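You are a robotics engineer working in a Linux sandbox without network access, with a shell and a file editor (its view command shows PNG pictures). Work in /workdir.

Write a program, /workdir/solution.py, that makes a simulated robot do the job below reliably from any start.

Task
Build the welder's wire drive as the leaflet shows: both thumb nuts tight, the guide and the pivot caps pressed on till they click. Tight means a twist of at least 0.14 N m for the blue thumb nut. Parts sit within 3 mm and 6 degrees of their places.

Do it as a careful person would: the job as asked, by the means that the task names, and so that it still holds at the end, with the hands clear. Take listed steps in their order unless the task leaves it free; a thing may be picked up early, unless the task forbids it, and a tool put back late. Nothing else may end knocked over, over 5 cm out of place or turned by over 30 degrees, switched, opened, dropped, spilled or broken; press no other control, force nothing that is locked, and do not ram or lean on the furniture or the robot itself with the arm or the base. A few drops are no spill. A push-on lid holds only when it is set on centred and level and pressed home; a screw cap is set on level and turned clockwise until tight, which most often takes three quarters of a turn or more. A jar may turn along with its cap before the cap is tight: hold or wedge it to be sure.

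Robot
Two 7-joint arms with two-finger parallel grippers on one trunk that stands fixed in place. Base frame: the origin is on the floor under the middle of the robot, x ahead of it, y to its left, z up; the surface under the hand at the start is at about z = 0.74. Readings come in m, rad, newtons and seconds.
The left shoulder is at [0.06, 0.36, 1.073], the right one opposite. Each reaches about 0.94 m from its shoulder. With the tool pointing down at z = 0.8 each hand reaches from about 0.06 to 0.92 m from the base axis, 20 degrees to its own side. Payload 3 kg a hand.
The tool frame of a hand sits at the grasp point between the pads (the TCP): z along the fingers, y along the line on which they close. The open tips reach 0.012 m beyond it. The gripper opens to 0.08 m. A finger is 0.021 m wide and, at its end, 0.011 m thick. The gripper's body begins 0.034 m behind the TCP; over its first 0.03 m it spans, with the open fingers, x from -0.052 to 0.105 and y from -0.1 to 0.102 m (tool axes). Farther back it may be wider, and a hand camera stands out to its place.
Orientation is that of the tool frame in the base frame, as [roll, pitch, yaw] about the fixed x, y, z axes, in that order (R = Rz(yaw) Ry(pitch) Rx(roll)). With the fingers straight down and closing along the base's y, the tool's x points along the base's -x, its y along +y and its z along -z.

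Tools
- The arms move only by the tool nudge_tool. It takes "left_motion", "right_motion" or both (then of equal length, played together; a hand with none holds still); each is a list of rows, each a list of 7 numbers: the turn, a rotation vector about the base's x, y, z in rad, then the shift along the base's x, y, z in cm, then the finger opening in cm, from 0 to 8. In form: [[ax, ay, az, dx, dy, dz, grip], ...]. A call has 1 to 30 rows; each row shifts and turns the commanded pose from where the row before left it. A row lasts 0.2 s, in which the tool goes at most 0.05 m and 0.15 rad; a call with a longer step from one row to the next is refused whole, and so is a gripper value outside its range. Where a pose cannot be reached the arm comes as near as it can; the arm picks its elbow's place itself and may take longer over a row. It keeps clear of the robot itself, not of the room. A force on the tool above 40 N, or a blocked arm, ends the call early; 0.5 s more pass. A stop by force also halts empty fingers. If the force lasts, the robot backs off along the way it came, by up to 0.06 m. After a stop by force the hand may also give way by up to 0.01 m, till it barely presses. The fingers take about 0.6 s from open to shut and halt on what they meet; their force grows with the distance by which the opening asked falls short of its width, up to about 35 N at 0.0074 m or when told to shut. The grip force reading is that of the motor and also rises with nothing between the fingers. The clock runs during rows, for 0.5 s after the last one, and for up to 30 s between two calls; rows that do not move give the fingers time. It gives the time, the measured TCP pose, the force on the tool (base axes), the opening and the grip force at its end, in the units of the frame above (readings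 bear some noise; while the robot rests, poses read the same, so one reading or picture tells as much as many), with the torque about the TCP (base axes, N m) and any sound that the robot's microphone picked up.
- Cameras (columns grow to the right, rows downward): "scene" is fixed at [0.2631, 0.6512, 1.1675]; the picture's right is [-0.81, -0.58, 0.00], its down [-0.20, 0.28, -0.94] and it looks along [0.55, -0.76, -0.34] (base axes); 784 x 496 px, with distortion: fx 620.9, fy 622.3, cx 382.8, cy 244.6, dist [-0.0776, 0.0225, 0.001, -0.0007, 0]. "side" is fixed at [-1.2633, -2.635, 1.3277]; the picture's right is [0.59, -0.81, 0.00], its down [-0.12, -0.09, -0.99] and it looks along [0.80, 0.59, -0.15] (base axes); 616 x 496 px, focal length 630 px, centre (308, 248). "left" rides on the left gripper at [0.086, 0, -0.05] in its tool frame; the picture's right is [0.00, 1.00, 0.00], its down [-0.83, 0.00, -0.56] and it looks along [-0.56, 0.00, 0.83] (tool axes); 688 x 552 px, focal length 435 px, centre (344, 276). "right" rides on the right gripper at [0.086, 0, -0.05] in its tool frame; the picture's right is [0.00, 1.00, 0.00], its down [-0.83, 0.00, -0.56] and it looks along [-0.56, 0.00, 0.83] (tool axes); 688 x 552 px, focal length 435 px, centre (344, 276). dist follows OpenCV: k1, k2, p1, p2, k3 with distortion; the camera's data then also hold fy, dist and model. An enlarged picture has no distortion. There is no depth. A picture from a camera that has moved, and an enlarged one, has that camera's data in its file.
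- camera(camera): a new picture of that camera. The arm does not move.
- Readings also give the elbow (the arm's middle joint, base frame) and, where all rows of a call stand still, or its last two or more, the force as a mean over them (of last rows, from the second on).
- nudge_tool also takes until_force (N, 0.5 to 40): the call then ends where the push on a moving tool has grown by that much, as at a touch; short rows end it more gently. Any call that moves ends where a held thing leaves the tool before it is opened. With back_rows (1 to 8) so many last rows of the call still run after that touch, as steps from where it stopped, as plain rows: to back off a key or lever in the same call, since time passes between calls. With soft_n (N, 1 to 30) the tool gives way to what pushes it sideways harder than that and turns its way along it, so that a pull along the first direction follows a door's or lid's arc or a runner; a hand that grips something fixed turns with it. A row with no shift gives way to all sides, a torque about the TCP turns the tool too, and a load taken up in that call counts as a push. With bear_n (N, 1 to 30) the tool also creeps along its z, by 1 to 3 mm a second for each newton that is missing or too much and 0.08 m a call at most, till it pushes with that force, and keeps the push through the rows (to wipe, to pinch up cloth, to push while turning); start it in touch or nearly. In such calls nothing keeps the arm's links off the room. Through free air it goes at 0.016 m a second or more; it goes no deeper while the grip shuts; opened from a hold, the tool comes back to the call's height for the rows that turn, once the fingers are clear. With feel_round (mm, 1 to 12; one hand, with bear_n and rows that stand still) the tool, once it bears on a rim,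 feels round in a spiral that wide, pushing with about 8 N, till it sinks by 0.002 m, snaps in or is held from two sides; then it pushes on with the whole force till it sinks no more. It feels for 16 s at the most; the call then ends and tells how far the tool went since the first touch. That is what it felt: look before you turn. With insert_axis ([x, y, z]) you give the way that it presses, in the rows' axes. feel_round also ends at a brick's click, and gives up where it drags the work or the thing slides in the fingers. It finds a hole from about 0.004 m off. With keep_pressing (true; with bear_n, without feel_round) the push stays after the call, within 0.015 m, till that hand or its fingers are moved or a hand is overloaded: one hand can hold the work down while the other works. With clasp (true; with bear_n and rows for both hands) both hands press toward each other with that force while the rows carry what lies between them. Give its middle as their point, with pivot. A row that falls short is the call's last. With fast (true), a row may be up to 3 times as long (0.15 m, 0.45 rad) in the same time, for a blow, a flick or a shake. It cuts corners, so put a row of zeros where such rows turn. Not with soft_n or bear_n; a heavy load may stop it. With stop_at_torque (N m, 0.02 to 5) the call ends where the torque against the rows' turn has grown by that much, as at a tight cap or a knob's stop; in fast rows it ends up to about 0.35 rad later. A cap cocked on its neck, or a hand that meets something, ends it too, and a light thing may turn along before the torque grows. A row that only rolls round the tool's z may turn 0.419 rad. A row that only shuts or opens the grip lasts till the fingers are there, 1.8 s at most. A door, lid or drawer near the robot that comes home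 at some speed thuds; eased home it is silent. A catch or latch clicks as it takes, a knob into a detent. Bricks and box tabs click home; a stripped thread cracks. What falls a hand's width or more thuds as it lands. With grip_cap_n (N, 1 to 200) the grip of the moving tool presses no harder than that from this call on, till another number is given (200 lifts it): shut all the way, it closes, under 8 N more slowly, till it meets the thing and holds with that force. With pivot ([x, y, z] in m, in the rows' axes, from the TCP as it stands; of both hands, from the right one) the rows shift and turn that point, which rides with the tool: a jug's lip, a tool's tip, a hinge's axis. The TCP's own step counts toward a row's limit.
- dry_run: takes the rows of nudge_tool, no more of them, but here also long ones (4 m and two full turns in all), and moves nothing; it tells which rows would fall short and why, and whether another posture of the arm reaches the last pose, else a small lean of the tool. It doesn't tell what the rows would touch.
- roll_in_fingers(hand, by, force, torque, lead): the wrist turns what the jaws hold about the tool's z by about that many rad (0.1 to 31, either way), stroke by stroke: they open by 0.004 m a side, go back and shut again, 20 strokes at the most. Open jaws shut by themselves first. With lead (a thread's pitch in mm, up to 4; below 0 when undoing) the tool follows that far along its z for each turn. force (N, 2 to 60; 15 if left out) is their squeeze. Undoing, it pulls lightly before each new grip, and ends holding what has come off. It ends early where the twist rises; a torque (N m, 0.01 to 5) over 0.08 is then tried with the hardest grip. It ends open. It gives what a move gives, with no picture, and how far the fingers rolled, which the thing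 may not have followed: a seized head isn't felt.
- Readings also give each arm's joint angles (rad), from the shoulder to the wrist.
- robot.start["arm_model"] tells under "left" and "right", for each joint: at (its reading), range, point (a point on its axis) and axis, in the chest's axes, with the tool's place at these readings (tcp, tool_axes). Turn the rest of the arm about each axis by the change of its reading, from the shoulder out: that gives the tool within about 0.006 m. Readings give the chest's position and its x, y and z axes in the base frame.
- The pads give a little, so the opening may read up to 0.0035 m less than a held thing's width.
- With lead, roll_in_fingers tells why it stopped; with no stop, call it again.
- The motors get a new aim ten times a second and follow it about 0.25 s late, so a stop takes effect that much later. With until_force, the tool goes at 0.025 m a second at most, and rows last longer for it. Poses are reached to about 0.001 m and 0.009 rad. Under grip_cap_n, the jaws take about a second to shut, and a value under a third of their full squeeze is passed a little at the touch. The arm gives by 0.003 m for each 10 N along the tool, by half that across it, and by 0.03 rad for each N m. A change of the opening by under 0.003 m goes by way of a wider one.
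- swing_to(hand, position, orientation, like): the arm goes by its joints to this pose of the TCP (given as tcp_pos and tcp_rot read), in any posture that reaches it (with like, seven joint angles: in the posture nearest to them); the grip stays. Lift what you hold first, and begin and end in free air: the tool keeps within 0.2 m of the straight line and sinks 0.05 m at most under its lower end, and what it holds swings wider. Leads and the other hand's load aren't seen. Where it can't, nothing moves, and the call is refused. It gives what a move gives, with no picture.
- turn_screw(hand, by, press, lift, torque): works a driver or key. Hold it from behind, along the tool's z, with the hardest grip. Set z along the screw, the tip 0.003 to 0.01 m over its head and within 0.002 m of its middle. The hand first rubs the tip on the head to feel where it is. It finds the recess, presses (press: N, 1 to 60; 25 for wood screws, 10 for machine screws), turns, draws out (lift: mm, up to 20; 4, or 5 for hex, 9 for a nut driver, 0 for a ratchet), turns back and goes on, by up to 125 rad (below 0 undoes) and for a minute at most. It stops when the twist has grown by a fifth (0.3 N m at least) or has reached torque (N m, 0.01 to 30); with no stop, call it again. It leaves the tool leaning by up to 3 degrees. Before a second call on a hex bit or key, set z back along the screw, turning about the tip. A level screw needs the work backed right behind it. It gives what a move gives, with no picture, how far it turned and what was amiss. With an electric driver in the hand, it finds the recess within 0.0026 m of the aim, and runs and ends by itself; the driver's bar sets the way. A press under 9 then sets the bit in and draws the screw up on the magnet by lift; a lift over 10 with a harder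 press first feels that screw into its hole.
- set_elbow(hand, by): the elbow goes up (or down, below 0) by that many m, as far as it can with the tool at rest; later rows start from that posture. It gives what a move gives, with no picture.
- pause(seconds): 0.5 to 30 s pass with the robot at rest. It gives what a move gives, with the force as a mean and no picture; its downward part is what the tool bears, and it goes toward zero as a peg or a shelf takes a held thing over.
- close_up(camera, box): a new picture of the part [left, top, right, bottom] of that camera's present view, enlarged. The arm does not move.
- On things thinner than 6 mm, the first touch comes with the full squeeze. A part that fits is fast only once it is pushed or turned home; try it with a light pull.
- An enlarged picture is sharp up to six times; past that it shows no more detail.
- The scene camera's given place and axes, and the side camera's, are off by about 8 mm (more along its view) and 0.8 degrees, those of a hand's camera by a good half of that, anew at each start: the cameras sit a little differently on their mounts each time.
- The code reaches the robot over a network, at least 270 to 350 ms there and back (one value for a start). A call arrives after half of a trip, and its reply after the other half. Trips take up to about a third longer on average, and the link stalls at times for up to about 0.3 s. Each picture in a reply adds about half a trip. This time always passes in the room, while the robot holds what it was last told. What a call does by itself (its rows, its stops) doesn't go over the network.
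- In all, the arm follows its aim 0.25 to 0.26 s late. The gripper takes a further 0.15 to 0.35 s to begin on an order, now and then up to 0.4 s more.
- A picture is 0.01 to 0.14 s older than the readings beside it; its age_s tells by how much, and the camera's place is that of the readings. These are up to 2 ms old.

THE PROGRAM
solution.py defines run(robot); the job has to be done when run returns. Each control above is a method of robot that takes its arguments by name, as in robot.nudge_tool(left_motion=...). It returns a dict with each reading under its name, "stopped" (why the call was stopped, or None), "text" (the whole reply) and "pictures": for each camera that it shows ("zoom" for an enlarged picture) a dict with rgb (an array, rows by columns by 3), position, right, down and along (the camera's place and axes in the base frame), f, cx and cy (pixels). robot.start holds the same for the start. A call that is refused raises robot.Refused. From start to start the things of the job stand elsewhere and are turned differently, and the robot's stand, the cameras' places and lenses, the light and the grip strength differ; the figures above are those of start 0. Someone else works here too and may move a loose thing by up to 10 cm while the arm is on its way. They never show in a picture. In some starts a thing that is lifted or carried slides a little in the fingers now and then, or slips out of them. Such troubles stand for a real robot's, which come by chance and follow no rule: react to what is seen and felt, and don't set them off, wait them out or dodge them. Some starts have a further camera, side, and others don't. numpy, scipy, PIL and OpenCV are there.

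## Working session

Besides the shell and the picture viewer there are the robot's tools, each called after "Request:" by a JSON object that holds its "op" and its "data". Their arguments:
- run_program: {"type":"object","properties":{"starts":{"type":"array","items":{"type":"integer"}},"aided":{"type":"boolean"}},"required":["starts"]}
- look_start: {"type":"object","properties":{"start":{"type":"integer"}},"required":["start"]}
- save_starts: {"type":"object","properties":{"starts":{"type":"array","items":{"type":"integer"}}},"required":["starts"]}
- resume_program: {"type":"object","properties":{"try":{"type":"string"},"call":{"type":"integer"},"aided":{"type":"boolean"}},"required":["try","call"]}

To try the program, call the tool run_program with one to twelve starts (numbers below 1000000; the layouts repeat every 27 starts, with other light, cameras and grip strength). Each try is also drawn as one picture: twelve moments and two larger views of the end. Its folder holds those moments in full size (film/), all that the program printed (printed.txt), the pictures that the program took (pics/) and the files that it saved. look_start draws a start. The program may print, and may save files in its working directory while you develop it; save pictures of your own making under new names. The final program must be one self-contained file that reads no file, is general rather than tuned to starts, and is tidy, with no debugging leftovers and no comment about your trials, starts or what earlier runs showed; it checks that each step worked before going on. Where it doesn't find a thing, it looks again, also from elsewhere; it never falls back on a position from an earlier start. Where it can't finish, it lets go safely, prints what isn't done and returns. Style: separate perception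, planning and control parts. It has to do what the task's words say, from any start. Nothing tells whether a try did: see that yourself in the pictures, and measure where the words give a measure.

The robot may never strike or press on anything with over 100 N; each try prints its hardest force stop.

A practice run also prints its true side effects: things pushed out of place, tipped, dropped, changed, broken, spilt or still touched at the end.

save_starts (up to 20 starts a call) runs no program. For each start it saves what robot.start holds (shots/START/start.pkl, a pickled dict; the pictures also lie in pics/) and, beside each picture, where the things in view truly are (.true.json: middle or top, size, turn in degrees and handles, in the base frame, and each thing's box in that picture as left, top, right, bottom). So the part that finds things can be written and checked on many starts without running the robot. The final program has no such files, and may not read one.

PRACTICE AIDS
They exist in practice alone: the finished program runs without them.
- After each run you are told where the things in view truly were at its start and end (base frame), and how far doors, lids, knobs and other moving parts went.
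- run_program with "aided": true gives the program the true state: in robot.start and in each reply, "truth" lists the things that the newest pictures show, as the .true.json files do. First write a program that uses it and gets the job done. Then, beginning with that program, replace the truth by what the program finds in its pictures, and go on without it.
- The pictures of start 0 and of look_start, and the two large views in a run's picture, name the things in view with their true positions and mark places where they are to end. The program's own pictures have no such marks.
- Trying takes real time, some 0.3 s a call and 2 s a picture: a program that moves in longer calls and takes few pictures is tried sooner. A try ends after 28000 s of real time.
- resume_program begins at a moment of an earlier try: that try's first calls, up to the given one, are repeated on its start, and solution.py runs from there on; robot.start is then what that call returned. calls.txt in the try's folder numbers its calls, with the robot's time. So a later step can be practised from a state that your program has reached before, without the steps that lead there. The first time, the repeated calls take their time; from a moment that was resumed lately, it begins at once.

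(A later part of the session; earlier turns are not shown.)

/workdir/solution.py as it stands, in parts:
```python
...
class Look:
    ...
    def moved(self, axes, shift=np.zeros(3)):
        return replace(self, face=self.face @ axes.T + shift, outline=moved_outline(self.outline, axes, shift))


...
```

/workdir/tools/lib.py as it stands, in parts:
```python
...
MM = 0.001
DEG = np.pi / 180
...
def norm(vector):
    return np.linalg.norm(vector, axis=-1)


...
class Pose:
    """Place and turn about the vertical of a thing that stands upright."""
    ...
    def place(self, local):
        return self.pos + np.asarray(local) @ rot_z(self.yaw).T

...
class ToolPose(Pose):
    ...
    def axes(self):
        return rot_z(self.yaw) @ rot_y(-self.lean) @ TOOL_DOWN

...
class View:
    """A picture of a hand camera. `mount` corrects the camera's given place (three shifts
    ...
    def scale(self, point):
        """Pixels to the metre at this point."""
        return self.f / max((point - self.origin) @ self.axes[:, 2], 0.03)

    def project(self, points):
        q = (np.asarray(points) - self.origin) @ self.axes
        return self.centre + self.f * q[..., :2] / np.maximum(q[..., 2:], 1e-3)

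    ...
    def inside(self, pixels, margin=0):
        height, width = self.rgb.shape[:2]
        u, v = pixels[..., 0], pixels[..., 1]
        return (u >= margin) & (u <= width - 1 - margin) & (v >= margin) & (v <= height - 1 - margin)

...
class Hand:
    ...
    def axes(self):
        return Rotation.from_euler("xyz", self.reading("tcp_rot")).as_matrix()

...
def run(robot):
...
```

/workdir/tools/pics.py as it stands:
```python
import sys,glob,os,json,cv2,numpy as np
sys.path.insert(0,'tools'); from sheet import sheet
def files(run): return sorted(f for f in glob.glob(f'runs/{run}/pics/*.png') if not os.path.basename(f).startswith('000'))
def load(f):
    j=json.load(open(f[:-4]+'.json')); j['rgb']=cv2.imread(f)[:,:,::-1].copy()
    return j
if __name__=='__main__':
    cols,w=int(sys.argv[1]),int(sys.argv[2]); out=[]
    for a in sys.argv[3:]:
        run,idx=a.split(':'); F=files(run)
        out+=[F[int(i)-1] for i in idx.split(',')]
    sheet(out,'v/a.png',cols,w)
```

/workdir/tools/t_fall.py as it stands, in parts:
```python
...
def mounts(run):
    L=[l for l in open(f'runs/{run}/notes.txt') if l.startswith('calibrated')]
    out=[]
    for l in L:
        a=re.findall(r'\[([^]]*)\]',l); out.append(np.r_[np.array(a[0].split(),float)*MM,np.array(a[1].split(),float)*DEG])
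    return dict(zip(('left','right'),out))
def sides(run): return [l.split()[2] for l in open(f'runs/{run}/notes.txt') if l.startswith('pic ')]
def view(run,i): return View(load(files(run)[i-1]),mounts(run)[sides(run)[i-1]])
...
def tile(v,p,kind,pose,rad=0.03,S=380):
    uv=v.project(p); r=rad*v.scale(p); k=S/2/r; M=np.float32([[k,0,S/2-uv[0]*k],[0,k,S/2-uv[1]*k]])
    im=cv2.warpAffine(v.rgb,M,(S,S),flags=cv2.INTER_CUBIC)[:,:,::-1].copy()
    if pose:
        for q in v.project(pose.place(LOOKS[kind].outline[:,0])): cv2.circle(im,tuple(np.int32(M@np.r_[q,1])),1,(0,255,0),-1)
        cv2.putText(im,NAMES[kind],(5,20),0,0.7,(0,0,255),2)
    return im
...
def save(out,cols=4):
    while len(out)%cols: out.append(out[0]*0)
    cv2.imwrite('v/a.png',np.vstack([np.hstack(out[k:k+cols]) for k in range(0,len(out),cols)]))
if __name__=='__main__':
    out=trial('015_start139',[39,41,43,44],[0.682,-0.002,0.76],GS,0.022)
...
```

```bash
cd /workdir && cp final/solution.py solution.py && cat > tools/g.sh <<'E'
#!/bin/sh
# drop experiment: one line a drop
for f in runs/$1_start*/notes.txt; do echo "== $(basename $(dirname $f))"; awk '
function flush(){ if(s!="") print s; s="" }
/^DROPTEST/{flush(); x=$0; sub(/DROPTEST /,"",x); gsub(/\.[0-9]*/,"",x); s=" " x ":"; n=0}
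/^PLAN/&&s!=""{ if($3=="None") s=s" NOPLAN"; else if($0~/seat True/) s=s" F"; else if($0~/F[0-9]+ +-?[0-9]/){match($0,/[a-z]+F[0-9]+/); s=s" T(" substr($0,RSTART,RLENGTH) ")"} else s=s" S"}
/^SETBACK/&&!/let fall/&&s!=""{ x=$0; sub(/.*(isn.t where)/,"moved",x); sub(/moved.*/,"moved",x); if(x!="moved") x=$(NF-2) "_" $(NF-1) "_" $NF; s=s" <" x ">"}
/^FAIL/{s=s" FAIL"; flush()}
END{flush()}' $f | tr -s ' ' | cut -c1-200; done
E
sh tools/g.sh 037 > /tmp/g037.txt; grep -c pic /tmp/g037.txt; grep "==\|FAIL" /tmp/g037.txt
```

```text
86
== 037_start301
 arm [730 93 795] pic 214: F NOPLAN FAIL
== 037_start302
 nut [688 195 871] pic 123: F <moved> F NOPLAN FAIL
== 037_start303
 gear [819 113 832] pic 16: F S <moved> S <moved> S <moved> S <moved> S <moved> S <moved> S <moved> S <moved> S <moved> S <moved> S <moved> S <moved> S <moved> S <moved> FAIL
 pinion [742 202 857] pic 153: NOPLAN FAIL
 nut [727 -46 795 ] pic 234: F S F NOPLAN FAIL
== 037_start304
 arm [733 104 848 ] pic 388: T(armF22) <moved> S <moved> NOPLAN FAIL
== 037_start305
 pinion [731 211 856] pic 50: NOPLAN FAIL
 FAIL
 roll [707 138 861] pic 230: NOPLAN FAIL
 arm [759 7 806 ] pic 290: S F <the_measured_one> F NOPLAN FAIL
== 037_start306
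 cap [705 257 827] pic 154: S F S <moved> NOPLAN FAIL
== 037_start307
 pinion [685 287 871] pic 44: NOPLAN FAIL
 arm [833 355 872] pic 179: S <moved> S <moved> S <moved> S <moved> S <moved> S <moved> S <moved> S <moved> S <moved> S <moved> S <moved> S <moved> FAIL
== 037_start308
 gear [682 156 862] pic 27: NOPLAN FAIL
== 037_start309
 gear [638 238 848] pic 22: F <the_measured_one> NOPLAN FAIL
 FAIL
== 037_start310
 guide [785 21 801] pic 84: NOPLAN FAIL
 nut [690 47 836 ] pic 139: F <moved> F <moved> F <moved> F <moved> F <moved> F <moved> F <moved> F <moved> F <moved> F <moved> F <moved> F <moved> FAIL
 FAIL
== 037_start311
 cap [683 276 827] pic 333: NOPLAN FAIL
== 037_start312
 pinion [718 214 845] pic 111: NOPLAN FAIL
 FAIL
```

```bash
cd /workdir && cat > tools/lost.py <<'E'
from t_fall import *
import json
def crops(run,p,lo,hi,n=2,rad=0.05,S=230):
    F=files(run); M=mounts(run); SD=sides(run); c=[]
    for i in range(lo,min(hi,len(F))+1):
        j=json.load(open(F[i-1][:-4]+'.json')); j['rgb']=np.zeros((552,688,3),np.uint8)
        v=View(j,M[SD[i-1]]); uv=v.project(p)
        if v.inside(uv,min(0.6*rad*v.scale(p),150)) and uv[1]<400 and (p-v.origin)@v.axes[:,2]>0.1: c.append((v.scale(p)*((v.origin-p)[2]/norm(v.origin-p))**2,i,(v.origin-p)/norm(v.origin-p)))
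    c.sort(key=lambda r:-r[0]); use=[]
    for s,i,d in c:
        if all(d@e<0.9 for _,e in use) and len(use)<n: use.append((i,d))
    out=[]
    for i,_ in use:
        im=tile(view(run,i),p,None,None,rad,S); cv2.putText(im,f'{run[-3:]}:{i}',(3,16),0,0.55,(0,0,255),2); out.append(im)
    return out+[np.zeros((S,S,3),np.uint8)]*(n-len(out))
if __name__=='__main__':
    L=[(301,718,216,746,140,200),(302,680,223,826,124,268),(302,712,82,766,330,446),(303,821,116,748,17,150),(303,735,209,804,154,198),(304,742,106,746,120,219),
       (304,734,90,761,389,476),(305,726,199,812,51,98),(305,703,140,804,231,269),(305,754,38,752,300,493),(306,632,140,759,18,69),(306,720,192,747,155,183),
       (307,572,200,758,45,95),(307,805,350,799,180,262),(308,692,124,748,28,114),(308,656,83,765,280,392),(309,633,147,752,23,214),(310,825,26,750,85,120),
       (310,683,40,752,140,207),(311,679,267,747,334,337),(312,707,172,753,112,168)]
    out=[]
    for s,x,y,z,lo,hi in L: out+=crops(f'037_start{s}',np.array([x,y,z])*MM,lo,hi)
    save(out,6)
E
python3 tools/lost.py
```

```text
(no output)
```

View /workdir/v/a.png

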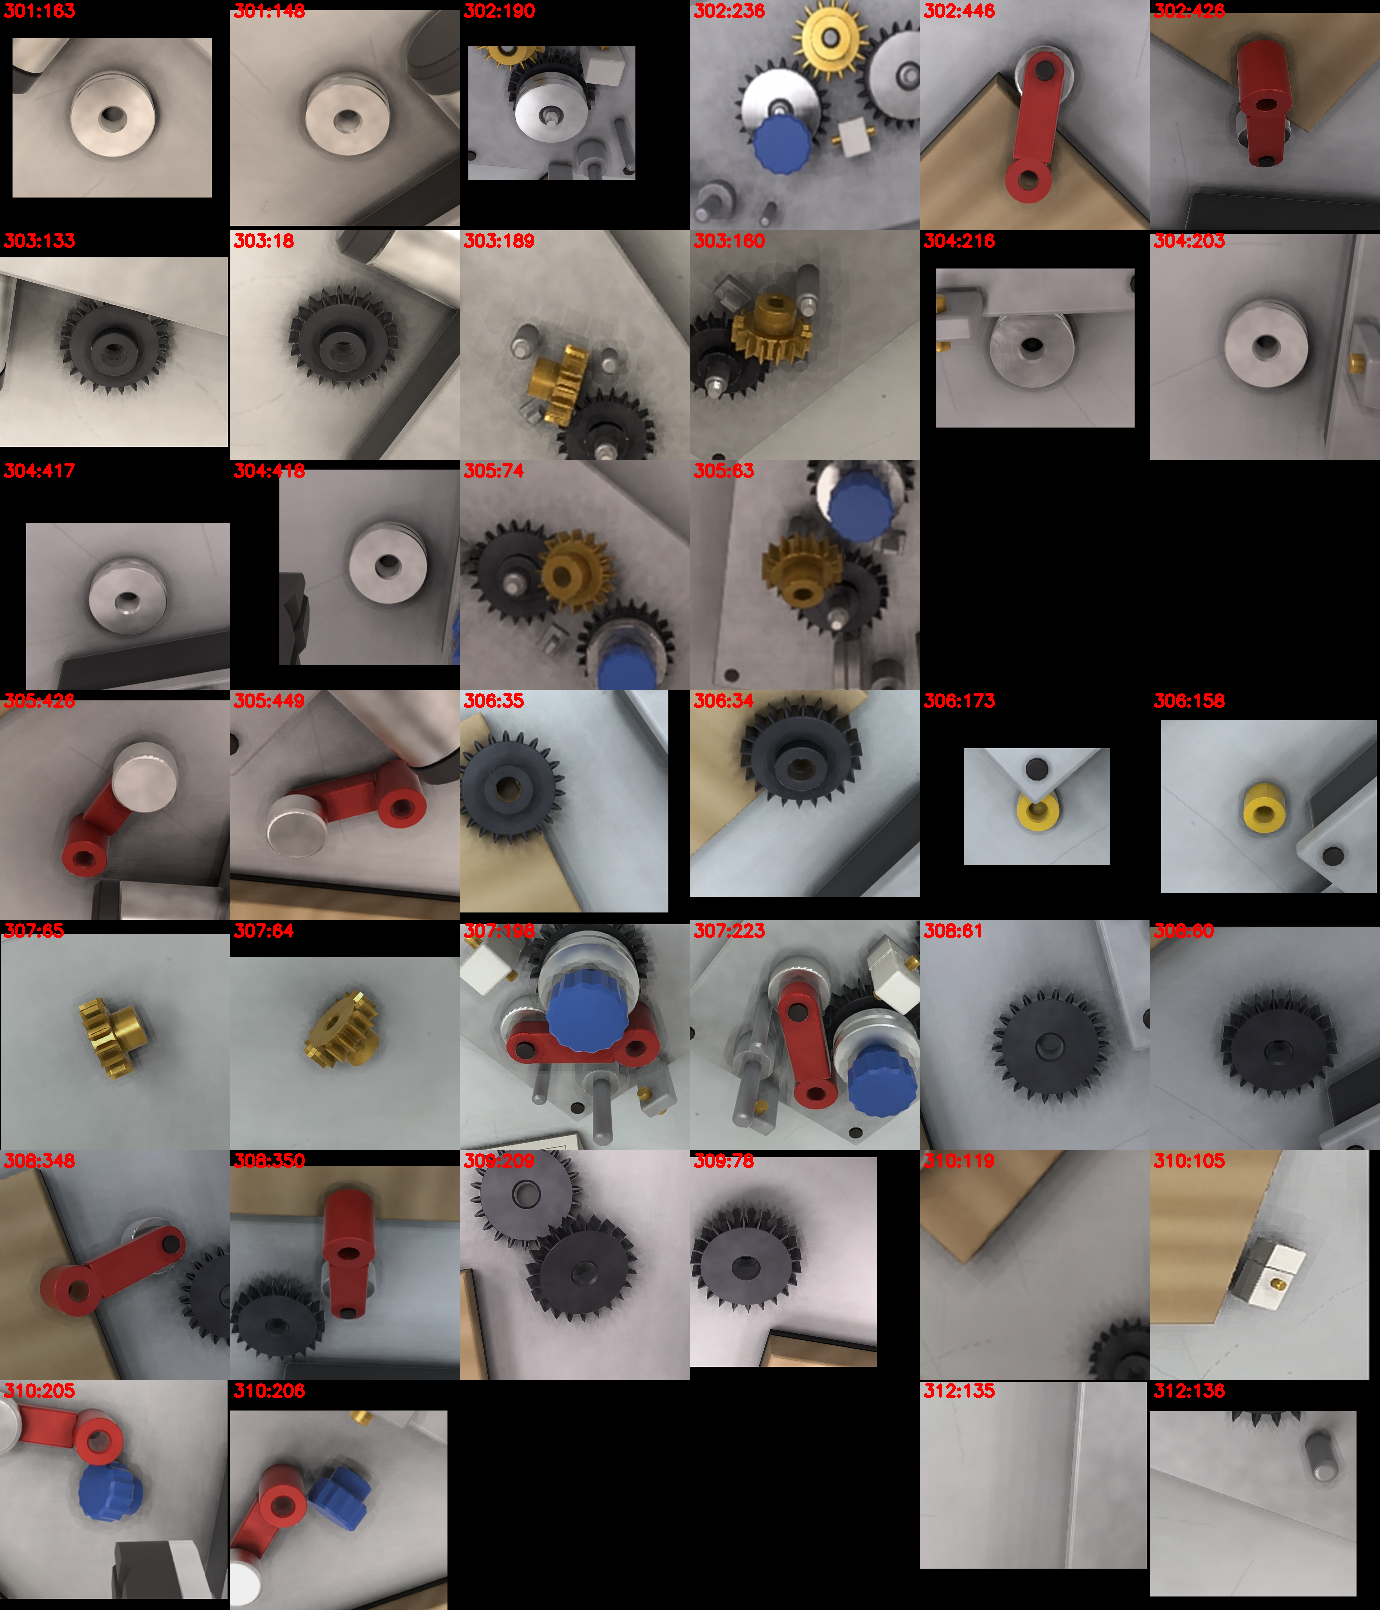

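```bash
cd /workdir && grep -v FAIL /tmp/g037.txt | grep "<\|T(\|==" | cut -c1-130 | head -60; echo; awk '/^DROPTEST/{n++} n==7' runs/037_start301/notes.txt | grep -v "^play\|^pic\|^plate\|^slide" | cut -c1-150 | head -14; grep -n "DROPTEST\|^FAIL" runs/037_start301/notes.txt | cut -c1-200
```

```text
== 037_start301
 guide [672 24 800] pic 58: T(guideF2) F F
 roll [713 225 813] pic 102: S <silver_feed_roll> S <silver_feed_roll> S <silver_feed_roll> S <silver_feed_roll> S <silver_feed_ro
 cap [765 216 816 ] pic 241: F <won't_go_down> F <won't_go_down> F <won't_go_down> F <won't_go_down> F <won't_go_down> F <won't_go
== 037_start302
 guide [674 184 861] pic 62: S <moved> S F F
 arm [713 70 850] pic 309: F <moved> T(armF24) <moved> T(armF24) <moved> T(armF24) <moved> F <moved> F <moved> F <moved> T(armF24)
== 037_start303
 cap [838 201 864] pic 268: S <moved> S <moved> S <moved> S <moved> S F
== 037_start304
 guide [685 12 802] pic 64: F <moved> F S F
 roll [754 142 859] pic 94: S F S <silver_feed_roll> S <silver_feed_roll> S <moved> S <silver_feed_roll> S <silver_feed_roll> S <s
== 037_start305
== 037_start306
 gear [651 205 861 ] pic 13: T(gearF10) F <the_measured_one> F <the_measured_one> F F
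 gear [636 135 840 ] pic 62: <can;_nothing_moved> <can;_nothing_moved> <can;_nothing_moved> <can;_nothing_moved> <can;_nothing_mov
 roll [623 232 859] pic 95: <can;_nothing_moved> F F S F <moved> F
== 037_start307
== 037_start308
 guide [641 33 801] pic 124: T(guideF2) F F
 roll [676 -93 805] pic 150: <can;_nothing_moved> F F
 arm [655 65 824 ] pic 209: T(armF24) <moved> T(armF24) <moved> T(armF24) <moved> T(armF24) <moved> T(armF24) <moved> T(armF24) <m
== 037_start309
 arm [714 187 857 ] pic 364: F <on_its_pin> F F <moved> F
== 037_start310
 arm [671 87 871] pic 225: S <wasn't_gripped_well> S <wasn't_gripped_well> S <wasn't_gripped_well> S <moved> S <wasn't_gripped_wel
== 037_start311
 gear [756 224 863] pic 37: F <black_roll_gear> F <moved> S <moved> S F F
 guide [741 267 874] pic 98: F <plate_won't_click> F <won't_go_down> F <plate_won't_click> F <won't_go_down> F <moved> S T(guideF2
 roll [722 168 838] pic 191: F F <silver_feed_roll> F
 roll [736 169 829] pic 211: F <silver_feed_roll> F <moved> S <the_measured_one> F F
 nut [780 53 796 ] pic 261: F S F S <the_measured_one> S F
 arm [699 165 821 ] pic 295: T(armF26) F F
== 037_start312
 gear [676 183 836] pic 13: F F <black_roll_gear> S <black_roll_gear> S <in_the_fingers> <the_measured_one> T(gearF10) F
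 gear [682 -51 787] pic 81: T(gearF9) F <the_measured_one> F F
 roll [661 -13 789] pic 186: T(rollF20) F S F
 roll [717 148 820] pic 216: F <silver_feed_roll> F S <moved> S F
 arm [651 208 857] pic 284: T(armF4) T(armF3) <can;_nothing_moved> F S <wasn't_gripped_well> S <wasn't_gripped_well> S <wasn't_gri

DROPTEST cap [765.06 216.36 816.  ] pic 241
SETBACK let fall
stock board [749. -63. 761.] n=2 missing ['cap'] nut[696. -96. 761.] cap[ 824. -200.  761.]
stock board [749. -63. 761.] n=2 missing ['cap'] nut[696. -96. 761.] cap[ 824. -200.  761.]
identify cap 0.83 0.83 [807.29 181.3  740.61] 0.00
identify cap 0.83 0.83 [807.29 181.3  740.61] 0.00
identify cap 0.83 0.83 [807.29 180.5  740.61] 0.00
identify cap 0.83 0.83 [807.29 180.5  740.61] 0.00
identify cap 0.83 0.83 [806.49 180.5  740.61] 0.00
identify cap 0.83 0.83 [806.49 180.5  740.61] 0.00
stock board [749. -63. 761.] n=3 missing [] nut[696. -96. 761.] cap[ 824. -200.  761.] cap[807. 181. 741.]
PLAN cap left cost 0.0 w18 askew 0 seat True lean 0 yaw 0->0 at [807. 181. 758.] to [759. 311. 827.]  
locate cap 0.83 [ 0.  -0.8  0. ] 0.83
locate cap 0.76 [0. 0. 0.] 0.76
175:DROPTEST gear [730.38 218.61 813.67] pic 20
263:DROPTEST pinion [735.65 166.8  803.62] pic 37
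379:DROPTEST guide [672.44  24.05 800.17] pic 58
493:DROPTEST roll [733.39 232.18 833.62] pic 81
615:DROPTEST roll [713.51 225.47 813.69] pic 102
1474:FAIL silver feed roll at (30, -8) mm on the plate board [749. -63. 761.] n=6 missing ['roll'] arm[835. -95. 761.] nut[718. -60. 761.] nut[696. -96. 761.] cap[757. -33. 761.] cap[745. -16. 761.] a
1583:DROPTEST arm [730.14  93.97 795.93] pic 214
1711:FAIL red pressure arm at (75, 24) mm on the plate board [749. -63. 761.] n=4 missing [] nut[696. -96. 761.] cap[757. -33. 761.] cap[745. -16. 761.] arm[ 840. -127.  741.]
1747:DROPTEST cap [765.06 216.36 816.  ] pic 241
```

```bash
cd /workdir && grep -h -m1 -B3 "nothing moved" runs/037_start306/notes.txt runs/037_start308/notes.txt runs/037_start312/notes.txt | cut -c1-330; echo; sed -n 615,1474p runs/037_start301/notes.txt | grep -B2 "SETBACK the" | head -8 | cut -c1-200; sed -n 615,1474p runs/037_start301/notes.txt | grep "^PLAN" | head -3;  echo; grep -A12 -m1 "^PLAN.*armF24" runs/037_start308/notes.txt | cut -c1-170; grep -B9 -m1 "^PLAN.*armF24" runs/037_start308/notes.txt | cut -c1-120 | grep -v ^play
```

```text
identify rollF20 0.66 0.11 [ 689.06 -107.33  739.71] 134.93
identify rollF20 0.66 0.25 [ 689.06 -107.33  739.71] 134.93
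identify rollF21 0.56 0.25 [ 691.46 -105.73  739.71] 153.29
SETBACK a move of the right hand was refused: row 1 steps farther than a row can; nothing moved
--
identify rollF21 0.60 0.24 [684.47 -99.62 760.53] 239.13
identify rollF21 0.58 0.15 [682.87 -98.02 760.53] 165.55
identify rollF21 0.58 0.17 [682.87 -98.02 760.53] 165.55
SETBACK a move of the right hand was refused: row 1 steps farther than a row can; nothing moved
--
identify armF27 0.43 0.30 [595.62  40.82 740.16] 146.81
identify armF27 0.43 0.46 [595.62  40.82 740.16] 146.81
play l t2174.0 p[481.  414.3 982.9] y-0 F[-0.6, 0.4, 0.6] M[0.0, 0.0, -0.01] o71.9 g0.2  {} [ 1.03  4.31 -0.1 ]
SETBACK a move of the right hand was refused: row 1 steps farther than a row can; nothing moved

locate roll 0.75 [0.  0.8 0. ] 0.75
play l t630.6 p[716.2 215.6 796.5] y-40 F[0.3, -0.2, -0.1] M[-0.02, 0.01, 0.02] o45.3 g0.0 stopped in row 19 (left hand): the force on the tool changed by as much as was asked; the commanded pose now 
SETBACK the hand met something over the silver feed roll
--
locate roll 0.68 [0. 0. 0.] 0.68
play l t685.3 p[717.2 216.1 776.6] y-41 F[-1.1, 0.2, -0.1] M[0.03, -0.01, -0.01] o45.3 g0.1 stopped in row 5 (left hand): the force on the tool changed by as much as was asked; the commanded pose now 
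SETBACK the fingers met something beside the silver feed roll
--
PLAN roll left cost 2.1 w36 askew 0 seat False lean -8 yaw -40->-40 at [717. 215. 756.] to [ 643. -122.  761.]  
PLAN roll left cost 5.1 w36 askew 0 seat False lean -8 yaw -40->-40 at [717. 215. 756.] to [ 643. -122.  761.]  
PLAN roll left cost 8.1 w36 askew 0 seat False lean -8 yaw -40->-40 at [717. 215. 756.] to [ 643. -122.  761.]  

PLAN arm right cost 0.1 w20 askew 0 seat False lean 0 yaw 88->129 at [656.  63. 783.] to [658. -55. 805.] armF24 0.0
play l t1710.1 p[481.3 410.2 983. ] y0 F[0.9, -0.4, -0.7] M[0.03, -0.02, -0.03] o29.0 g0.0  {} [1.28 0.16 0.  ]
play r t1714.4 p[655.   63.1 882. ] y89 F[0.6, 0.0, -0.2] M[0.0, -0.01, 0.0] o29.1 g0.1  {} [-0.62  0.13 -0.5 ]
pic 217 right
locate armF24 0.00 None
SETBACK the fallen red pressure arm isn't where it was
play r t1717.6 p[603.2  25.2 932.4] y35 F[-0.5, -0.3, 0.0] M[0.0, -0.01, -0.03] o29.1 g0.0  {} [ 1.46  0.42 -1.05]
pic 218 right
stock board [717. -67. 761.] n=4 missing ['arm'] nut[744. -74. 761.] cap[771. -13. 761.] cap[ 818. -175.  761.] roll[ 685. -102.  761.]
play r t1723.5 p[683.4   2.9 934.7] y115 F[0.7, -0.8, 0.2] M[-0.03, 0.01, -0.01] o29.1 g0.0  {} [-0.2  -0.52  1.28]
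pic 219 right
play r t1728.9 p[ 479.5 -410.1  985.2] y-0 F[0.5, 0.1, -0.1] M[0.03, -0.01, 0.03] o29.1 g0.1  {} [-0.49 -0.11  2.2 ]
play l t1732.0 p[612.5 302.8 901. ] y66 F[0.3, 0.3, -0.1] M[-0.01, -0.01, 0.0] o29.0 g0.1  {} [-1.27  0.69 -0.53]
identify armF25 0.60 0.18 [659.25  59.76 740.53] 273.98
identify armF26 0.55 0.15 [659.6   63.3  740.53] 275.84
identify armF26 0.55 0.12 [659.6   63.3  740.53] 275.84
identify armF27 0.23 0.19 [656.24  58.35 740.53] 281.38
identify armF27 0.48 0.16 [658.64  66.35 740.53] 276.49
identify armF27 0.48 0.17 [658.64  66.35 740.53] 276.49
identify armF27 0.23 0.20 [657.04 106.35 740.53] 102.77
identify armF27 0.23 0.24 [657.04 106.35 740.53] 102.77
stock board [717. -67. 761.] n=5 missing [] nut[744. -74. 761.] cap[771. -13. 761.] cap[ 818. -175.  761.] roll[ 685. -1
PLAN arm right cost 0.1 w20 askew 0 seat False lean 0 yaw 88->129 at [656.  63. 783.] to [658. -55. 805.] armF24 0.0
```

```bash
cd /workdir && for s in 306 308 312; do n=$(grep -n -m1 "nothing moved" runs/037_start$s/notes.txt | cut -d: -f1); head -$n runs/037_start$s/notes.txt | grep "^play r" | tail -3 | cut -c1-260; echo; done; python3 - <<'E'
import sys; sys.path.insert(0,'tools')
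from t_fall import *
out=[]
for run,idx,p in (('037_start301',[105,106,108,109],[718,216,746]),('037_start304',[110,111],[742,106,746])):
    for i in idx:
        v=view(run,i); im=cv2.resize(v.rgb[:,:,::-1],(430,345)); cv2.putText(im,f'{run[-3:]}:{i}',(3,16),0,0.55,(0,0,255),2); out.append(im)
save(out,3)
E
sed -n 615,1474p runs/037_start301/notes.txt | grep -B1 "SETBACK the \(hand\|fingers\)" | grep ^play | cut -c1-75 | head -8; grep -B1 "SETBACK the \(hand\|fingers\) met.*roll" runs/037_start304/notes.txt | grep ^play | cut -c1-75 | head -5;  grep "^PLAN roll" runs/037_start304/notes.txt | sed -n 5,9p
```

```text
play r t442.2 p[ 699.7 -154.5  880.7] y90 F[-0.2, -0.9, 0.0] M[0.0, -0.02, -0.02] o56.7 g0.0  {} [-2.41  1.26 -1.01]
play r t445.4 p[ 699.  -134.7  880.1] y33 F[0.4, -0.4, 0.7] M[0.02, 0.02, 0.01] o56.7 g0.1 right hand out of reach, approached as far as the arm can: row 9 (row 9: joint 1 at its end (1 is at the shoulder); short by 0.002 m and 0.122 rad) {} [-0.48 -4.33 -1.56
play r t449.6 p[ 685.2 -111.8  881. ] y-44 F[-0.3, -0.3, 0.3] M[0.01, -0.02, 0.0] o56.7 g0.0  {} [-0.1  -2.81 -0.66]

play r t1256.5 p[ 686.1 -126.   883.6] y93 F[0.5, -0.6, 1.0] M[-0.02, 0.03, -0.01] o80.0 g0.1  {} [-0.72  0.49  1.11]
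play r t1259.6 p[ 686.1 -107.1  884. ] y41 F[0.3, 0.6, 0.7] M[0.03, 0.0, -0.01] o80.0 g0.1 right hand out of reach, approached as far as the arm can: row 8 (row 8: joint 1 at its end (1 is at the shoulder); short by 0.002 m and 0.087 rad) {} [-0.95 -7.64  1.5 
play r t1263.8 p[666.2 -85.8 884. ] y-39 F[0.2, 0.4, 0.4] M[-0.03, 0.01, 0.0] o80.0 g0.1  {} [-1.53 -5.32  1.43]

play r t2104.1 p[679.5 -94.9 881.3] y42 F[-0.5, 0.3, 0.3] M[-0.01, -0.01, 0.01] o29.2 g0.1 right hand out of reach, approached as far as the arm can: row 8 (row 8: joint 1 at its end (1 is at the shoulder); short by 0.003 m and 0.087 rad) {} [-3.12 -5.89 -0.89
play r t2108.1 p[652.3 -78.8 882.4] y-38 F[-0.5, 0.2, 0.1] M[-0.03, 0.03, 0.01] o29.2 g0.0  {} [-2.14 -4.58  0.24]
play r t2117.4 p[ 476.9 -412.5  980.1] y4 F[-0.1, -0.3, -0.2] M[0.03, -0.01, -0.01] o29.2 g0.0  {} [-3.13 -2.53 -2.92]

play l t630.6 p[716.2 215.6 796.5] y-40 F[0.3, -0.2, -0.1] M[-0.02, 0.01, 0
play l t685.3 p[717.2 216.1 776.6] y-41 F[-1.1, 0.2, -0.1] M[0.03, -0.01, -
play l t741.5 p[717.  214.9 764.7] y-40 F[0.3, -0.3, 1.1] M[0.06, -0.06, 0.
play l t794.9 p[717.4 216.2 796.1] y-40 F[0.2, 0.9, 0.2] M[0.08, 0.0, -0.06
play l t850.3 p[718.7 214.5 764.4] y-40 F[0.1, -0.2, 0.4] M[0.03, -0.05, 0.
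play l t905.7 p[717.7 214.7 764.3] y-40 F[-0.7, -1.4, 0.0] M[0.04, -0.02, 0
play l t935.7 p[716.6 216.3 796.5] y-40 F[0.1, -0.4, 1.1] M[0.03, -0.03, -0
play l t991.8 p[717.8 215.2 764.9] y-40 F[0.5, 0.4, 0.3] M[0.03, -0.02, 0.0
play l t623.2 p[741.  105.7 772. ] y-120 F[-0.2, 0.8, 1.3] M[0.04, 0.03, -0
play l t684.5 p[742.  107.5 778.4] y60 F[0.0, 0.5, 0.0] M[0.06, 0.01, -0.01
play l t798.2 p[741.5 106.7 777.8] y60 F[-0.5, -0.8, 0.4] M[0.05, 0.02, 0.0
play l t856.4 p[740.6 105.1 777.5] y60 F[-0.1, 0.5, 0.5] M[0.02, -0.03, 0.0
play l t914.6 p[741.9 106.8 778.5] y60 F[-1.0, 0.5, -0.2] M[0.04, -0.01, 0.
PLAN roll left cost 2.7 w36 askew 0 seat False lean -12 yaw -120->-120 at [740. 106. 755.] to [ 637. -143.  759.]  
PLAN roll left cost 5.4 w36 askew 0 seat False lean 4 yaw 60->-40 at [741. 106. 754.] to [ 637. -143.  759.]  
PLAN roll left cost 8.3 w36 askew 0 seat False lean 4 yaw 60->-30 at [741. 106. 754.] to [ 637. -143.  759.]  
PLAN roll left cost 11.3 w36 askew 0 seat False lean 4 yaw 60->-10 at [741. 106. 754.] to [ 637. -143.  759.]  
PLAN roll left cost 14.5 w36 askew 0 seat False lean 4 yaw 60->-10 at [741. 106. 754.] to [ 637. -143.  759.]  
```

View /workdir/v/a.png

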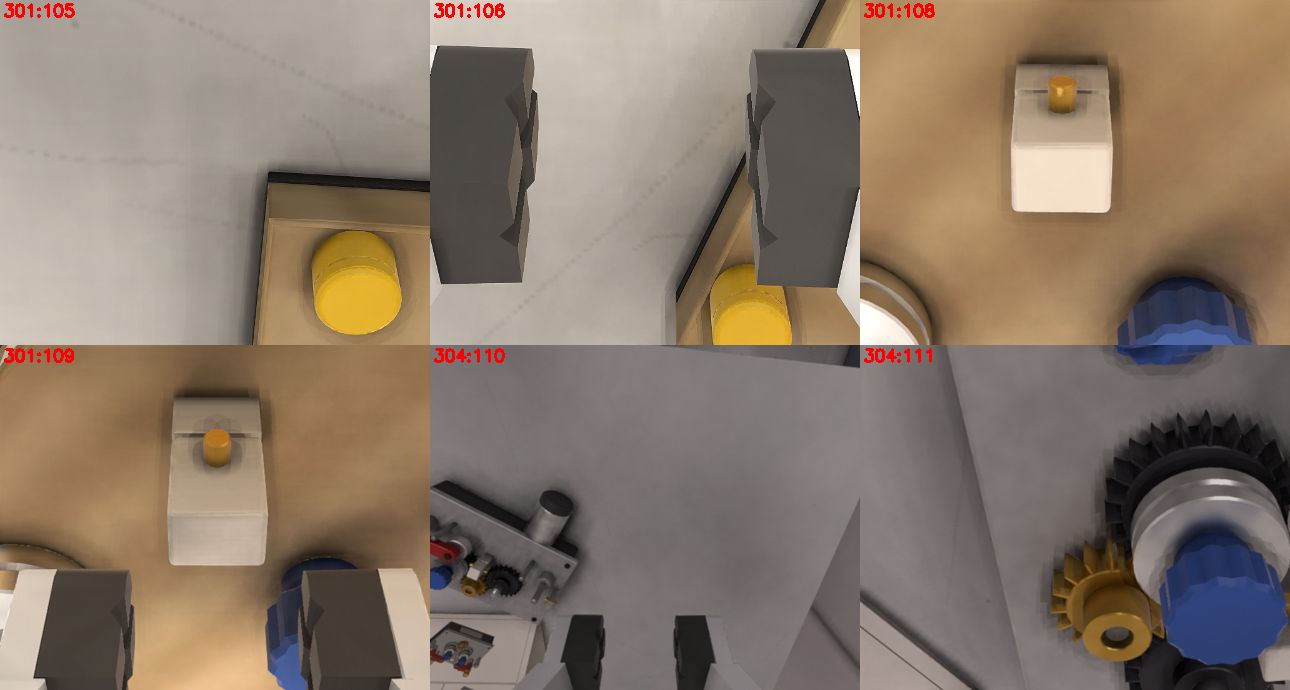

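```bash
cd /workdir && sed -i "s/def files(run): return sorted(f for f in glob.glob(f'runs\/{run}\/pics\/\*.png') if not os.path.basename(f).startswith('000'))/def files(run): return sorted((f for f in glob.glob(f'runs\/{run}\/pics\/*.png') if not os.path.basename(f).startswith('000')),key=lambda f:int(os.path.basename(f).split('_')[0]))/" tools/pics.py && grep -n "def files" tools/pics.py | cut -c1-60; grep -A30 "DROPTEST guide" runs/037_start311/notes.txt | grep "^identify\|^PLAN" | tail -3; grep -h "^calibrated" runs/037_start301/notes.txt runs/037_start304/notes.txt | cut -c1-100; python3 - <<'E'
import sys; sys.path.insert(0,'tools')
from lost import *
out=[]
out+=crops('037_start310',np.array([683,40,752])*MM,140,207,3,0.025,300)
out+=crops('037_start312',np.array([707,172,753])*MM,112,168,1,0.03,300)
def top(run,i,plate,z,box,S=4):
    v=view(run,i); xs=np.arange(box[0],box[1],1/S); ys=np.arange(box[3],box[2],-1/S)
    P=np.stack(np.meshgrid(xs,ys,[z]),-1).reshape(len(ys),len(xs),3)*MM
    uv=v.project(plate.place(P)).astype(np.float32); im=cv2.remap(v.rgb[:,:,::-1].copy(),uv[...,0],uv[...,1],cv2.INTER_CUBIC)
    for x in range(box[0],box[1],10):
        for y in range(box[2],box[3],10): cv2.circle(im,((x-box[0])*S,(box[3]-y)*S),1,(0,0,255),-1)
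    return im
l=[l for l in open('runs/037_start301/notes.txt') if l.startswith('calibrated')][0]; a=re.findall(r'\[([^]]*)\]',l)
plate=Pose(np.array(a[2].split(),float)*MM,float(l.split(']')[-1].split()[0])*DEG)
out+=[top('037_start301',i,plate,-24,(0,100,50,150),3) for i in (1,5)]
out+=[top('037_start301',i,plate,22,(-130,-70,-20,40),5) for i in (1,5)]
save(out,4)
E
```

```text
3:def files(run): return sorted((f for f in glob.glob(f'runs
identify guideF2 0.43 0.06 [724.51 207.15 785.74] 324.31
identify guideF2 0.34 0.12 [720.51 207.95 785.74] 237.30
identify guideF2 0.34 -0.01 [720.51 207.95 785.74] 237.30
calibrated [-1.01 -0.24 -7.  ] [0.03 0.04 0.11] [681.45 322.2  786.61] -170.47 0.28
calibrated [ 1.54 -0.3  -5.64] [ 0.43 -0.36 -0.24] 12 0.20
calibrated [ 1.02 -2.03  5.67] [-0.14  0.34 -0.42] [783.57 225.64 785.43] 63.19 0.16
calibrated [ 0.56  0.94 -0.54] [-0.08  0.42 -0.46] 12 0.22
```

View /workdir/v/a.png

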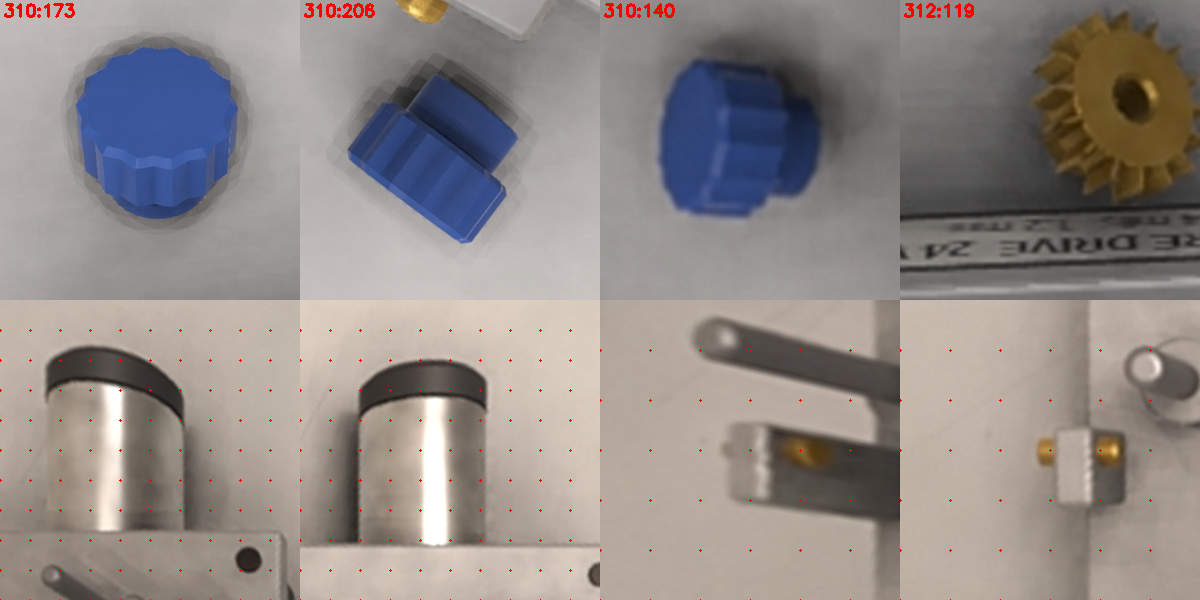

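```bash
cd /workdir && md5sum solution.py final/solution.py runs/036_start353/solution.py 2>/dev/null; mkdir -p old && cp -n final/solution.py old/final_036.py; md5sum old/final_036.py; wc -l src/*.py; ls runs | tail -5; ls tools
```

```text
396fe96c91473a694789ab81c9a9265e  solution.py
396fe96c91473a694789ab81c9a9265e  final/solution.py
396fe96c91473a694789ab81c9a9265e  runs/036_start353/solution.py
396fe96c91473a694789ab81c9a9265e  old/final_036.py
  422 src/a_model.py
  517 src/b_perception.py
  307 src/c_plan.py
  183 src/d_control.py
  561 src/e_job.py
 1990 total
037_start308
037_start309
037_start310
037_start311
037_start312
cases.py
d.sh
dev.py
drops.py
drops2.py
dropsim.py
e.sh
ed.py
endtest.py
f.sh
far.py
final.py
g.sh
ik.py
lay.py
leaf.py
lib.py
lost.py
mk.sh
n.sh
pairs.py
pics.py
plansim.py
poptest.py
s.sh
sheet.py
short.py
show.py
t_board.py
t_fall.py
t_fall2.py
t_fall3.py
t_fall4.py
t_fall5.py
t_parm.py
t_prop.py
t_route.py
t_slide.py
t_tip.py
t_tip2.py
tab.py
top.py
topple.py
xlib.py
```

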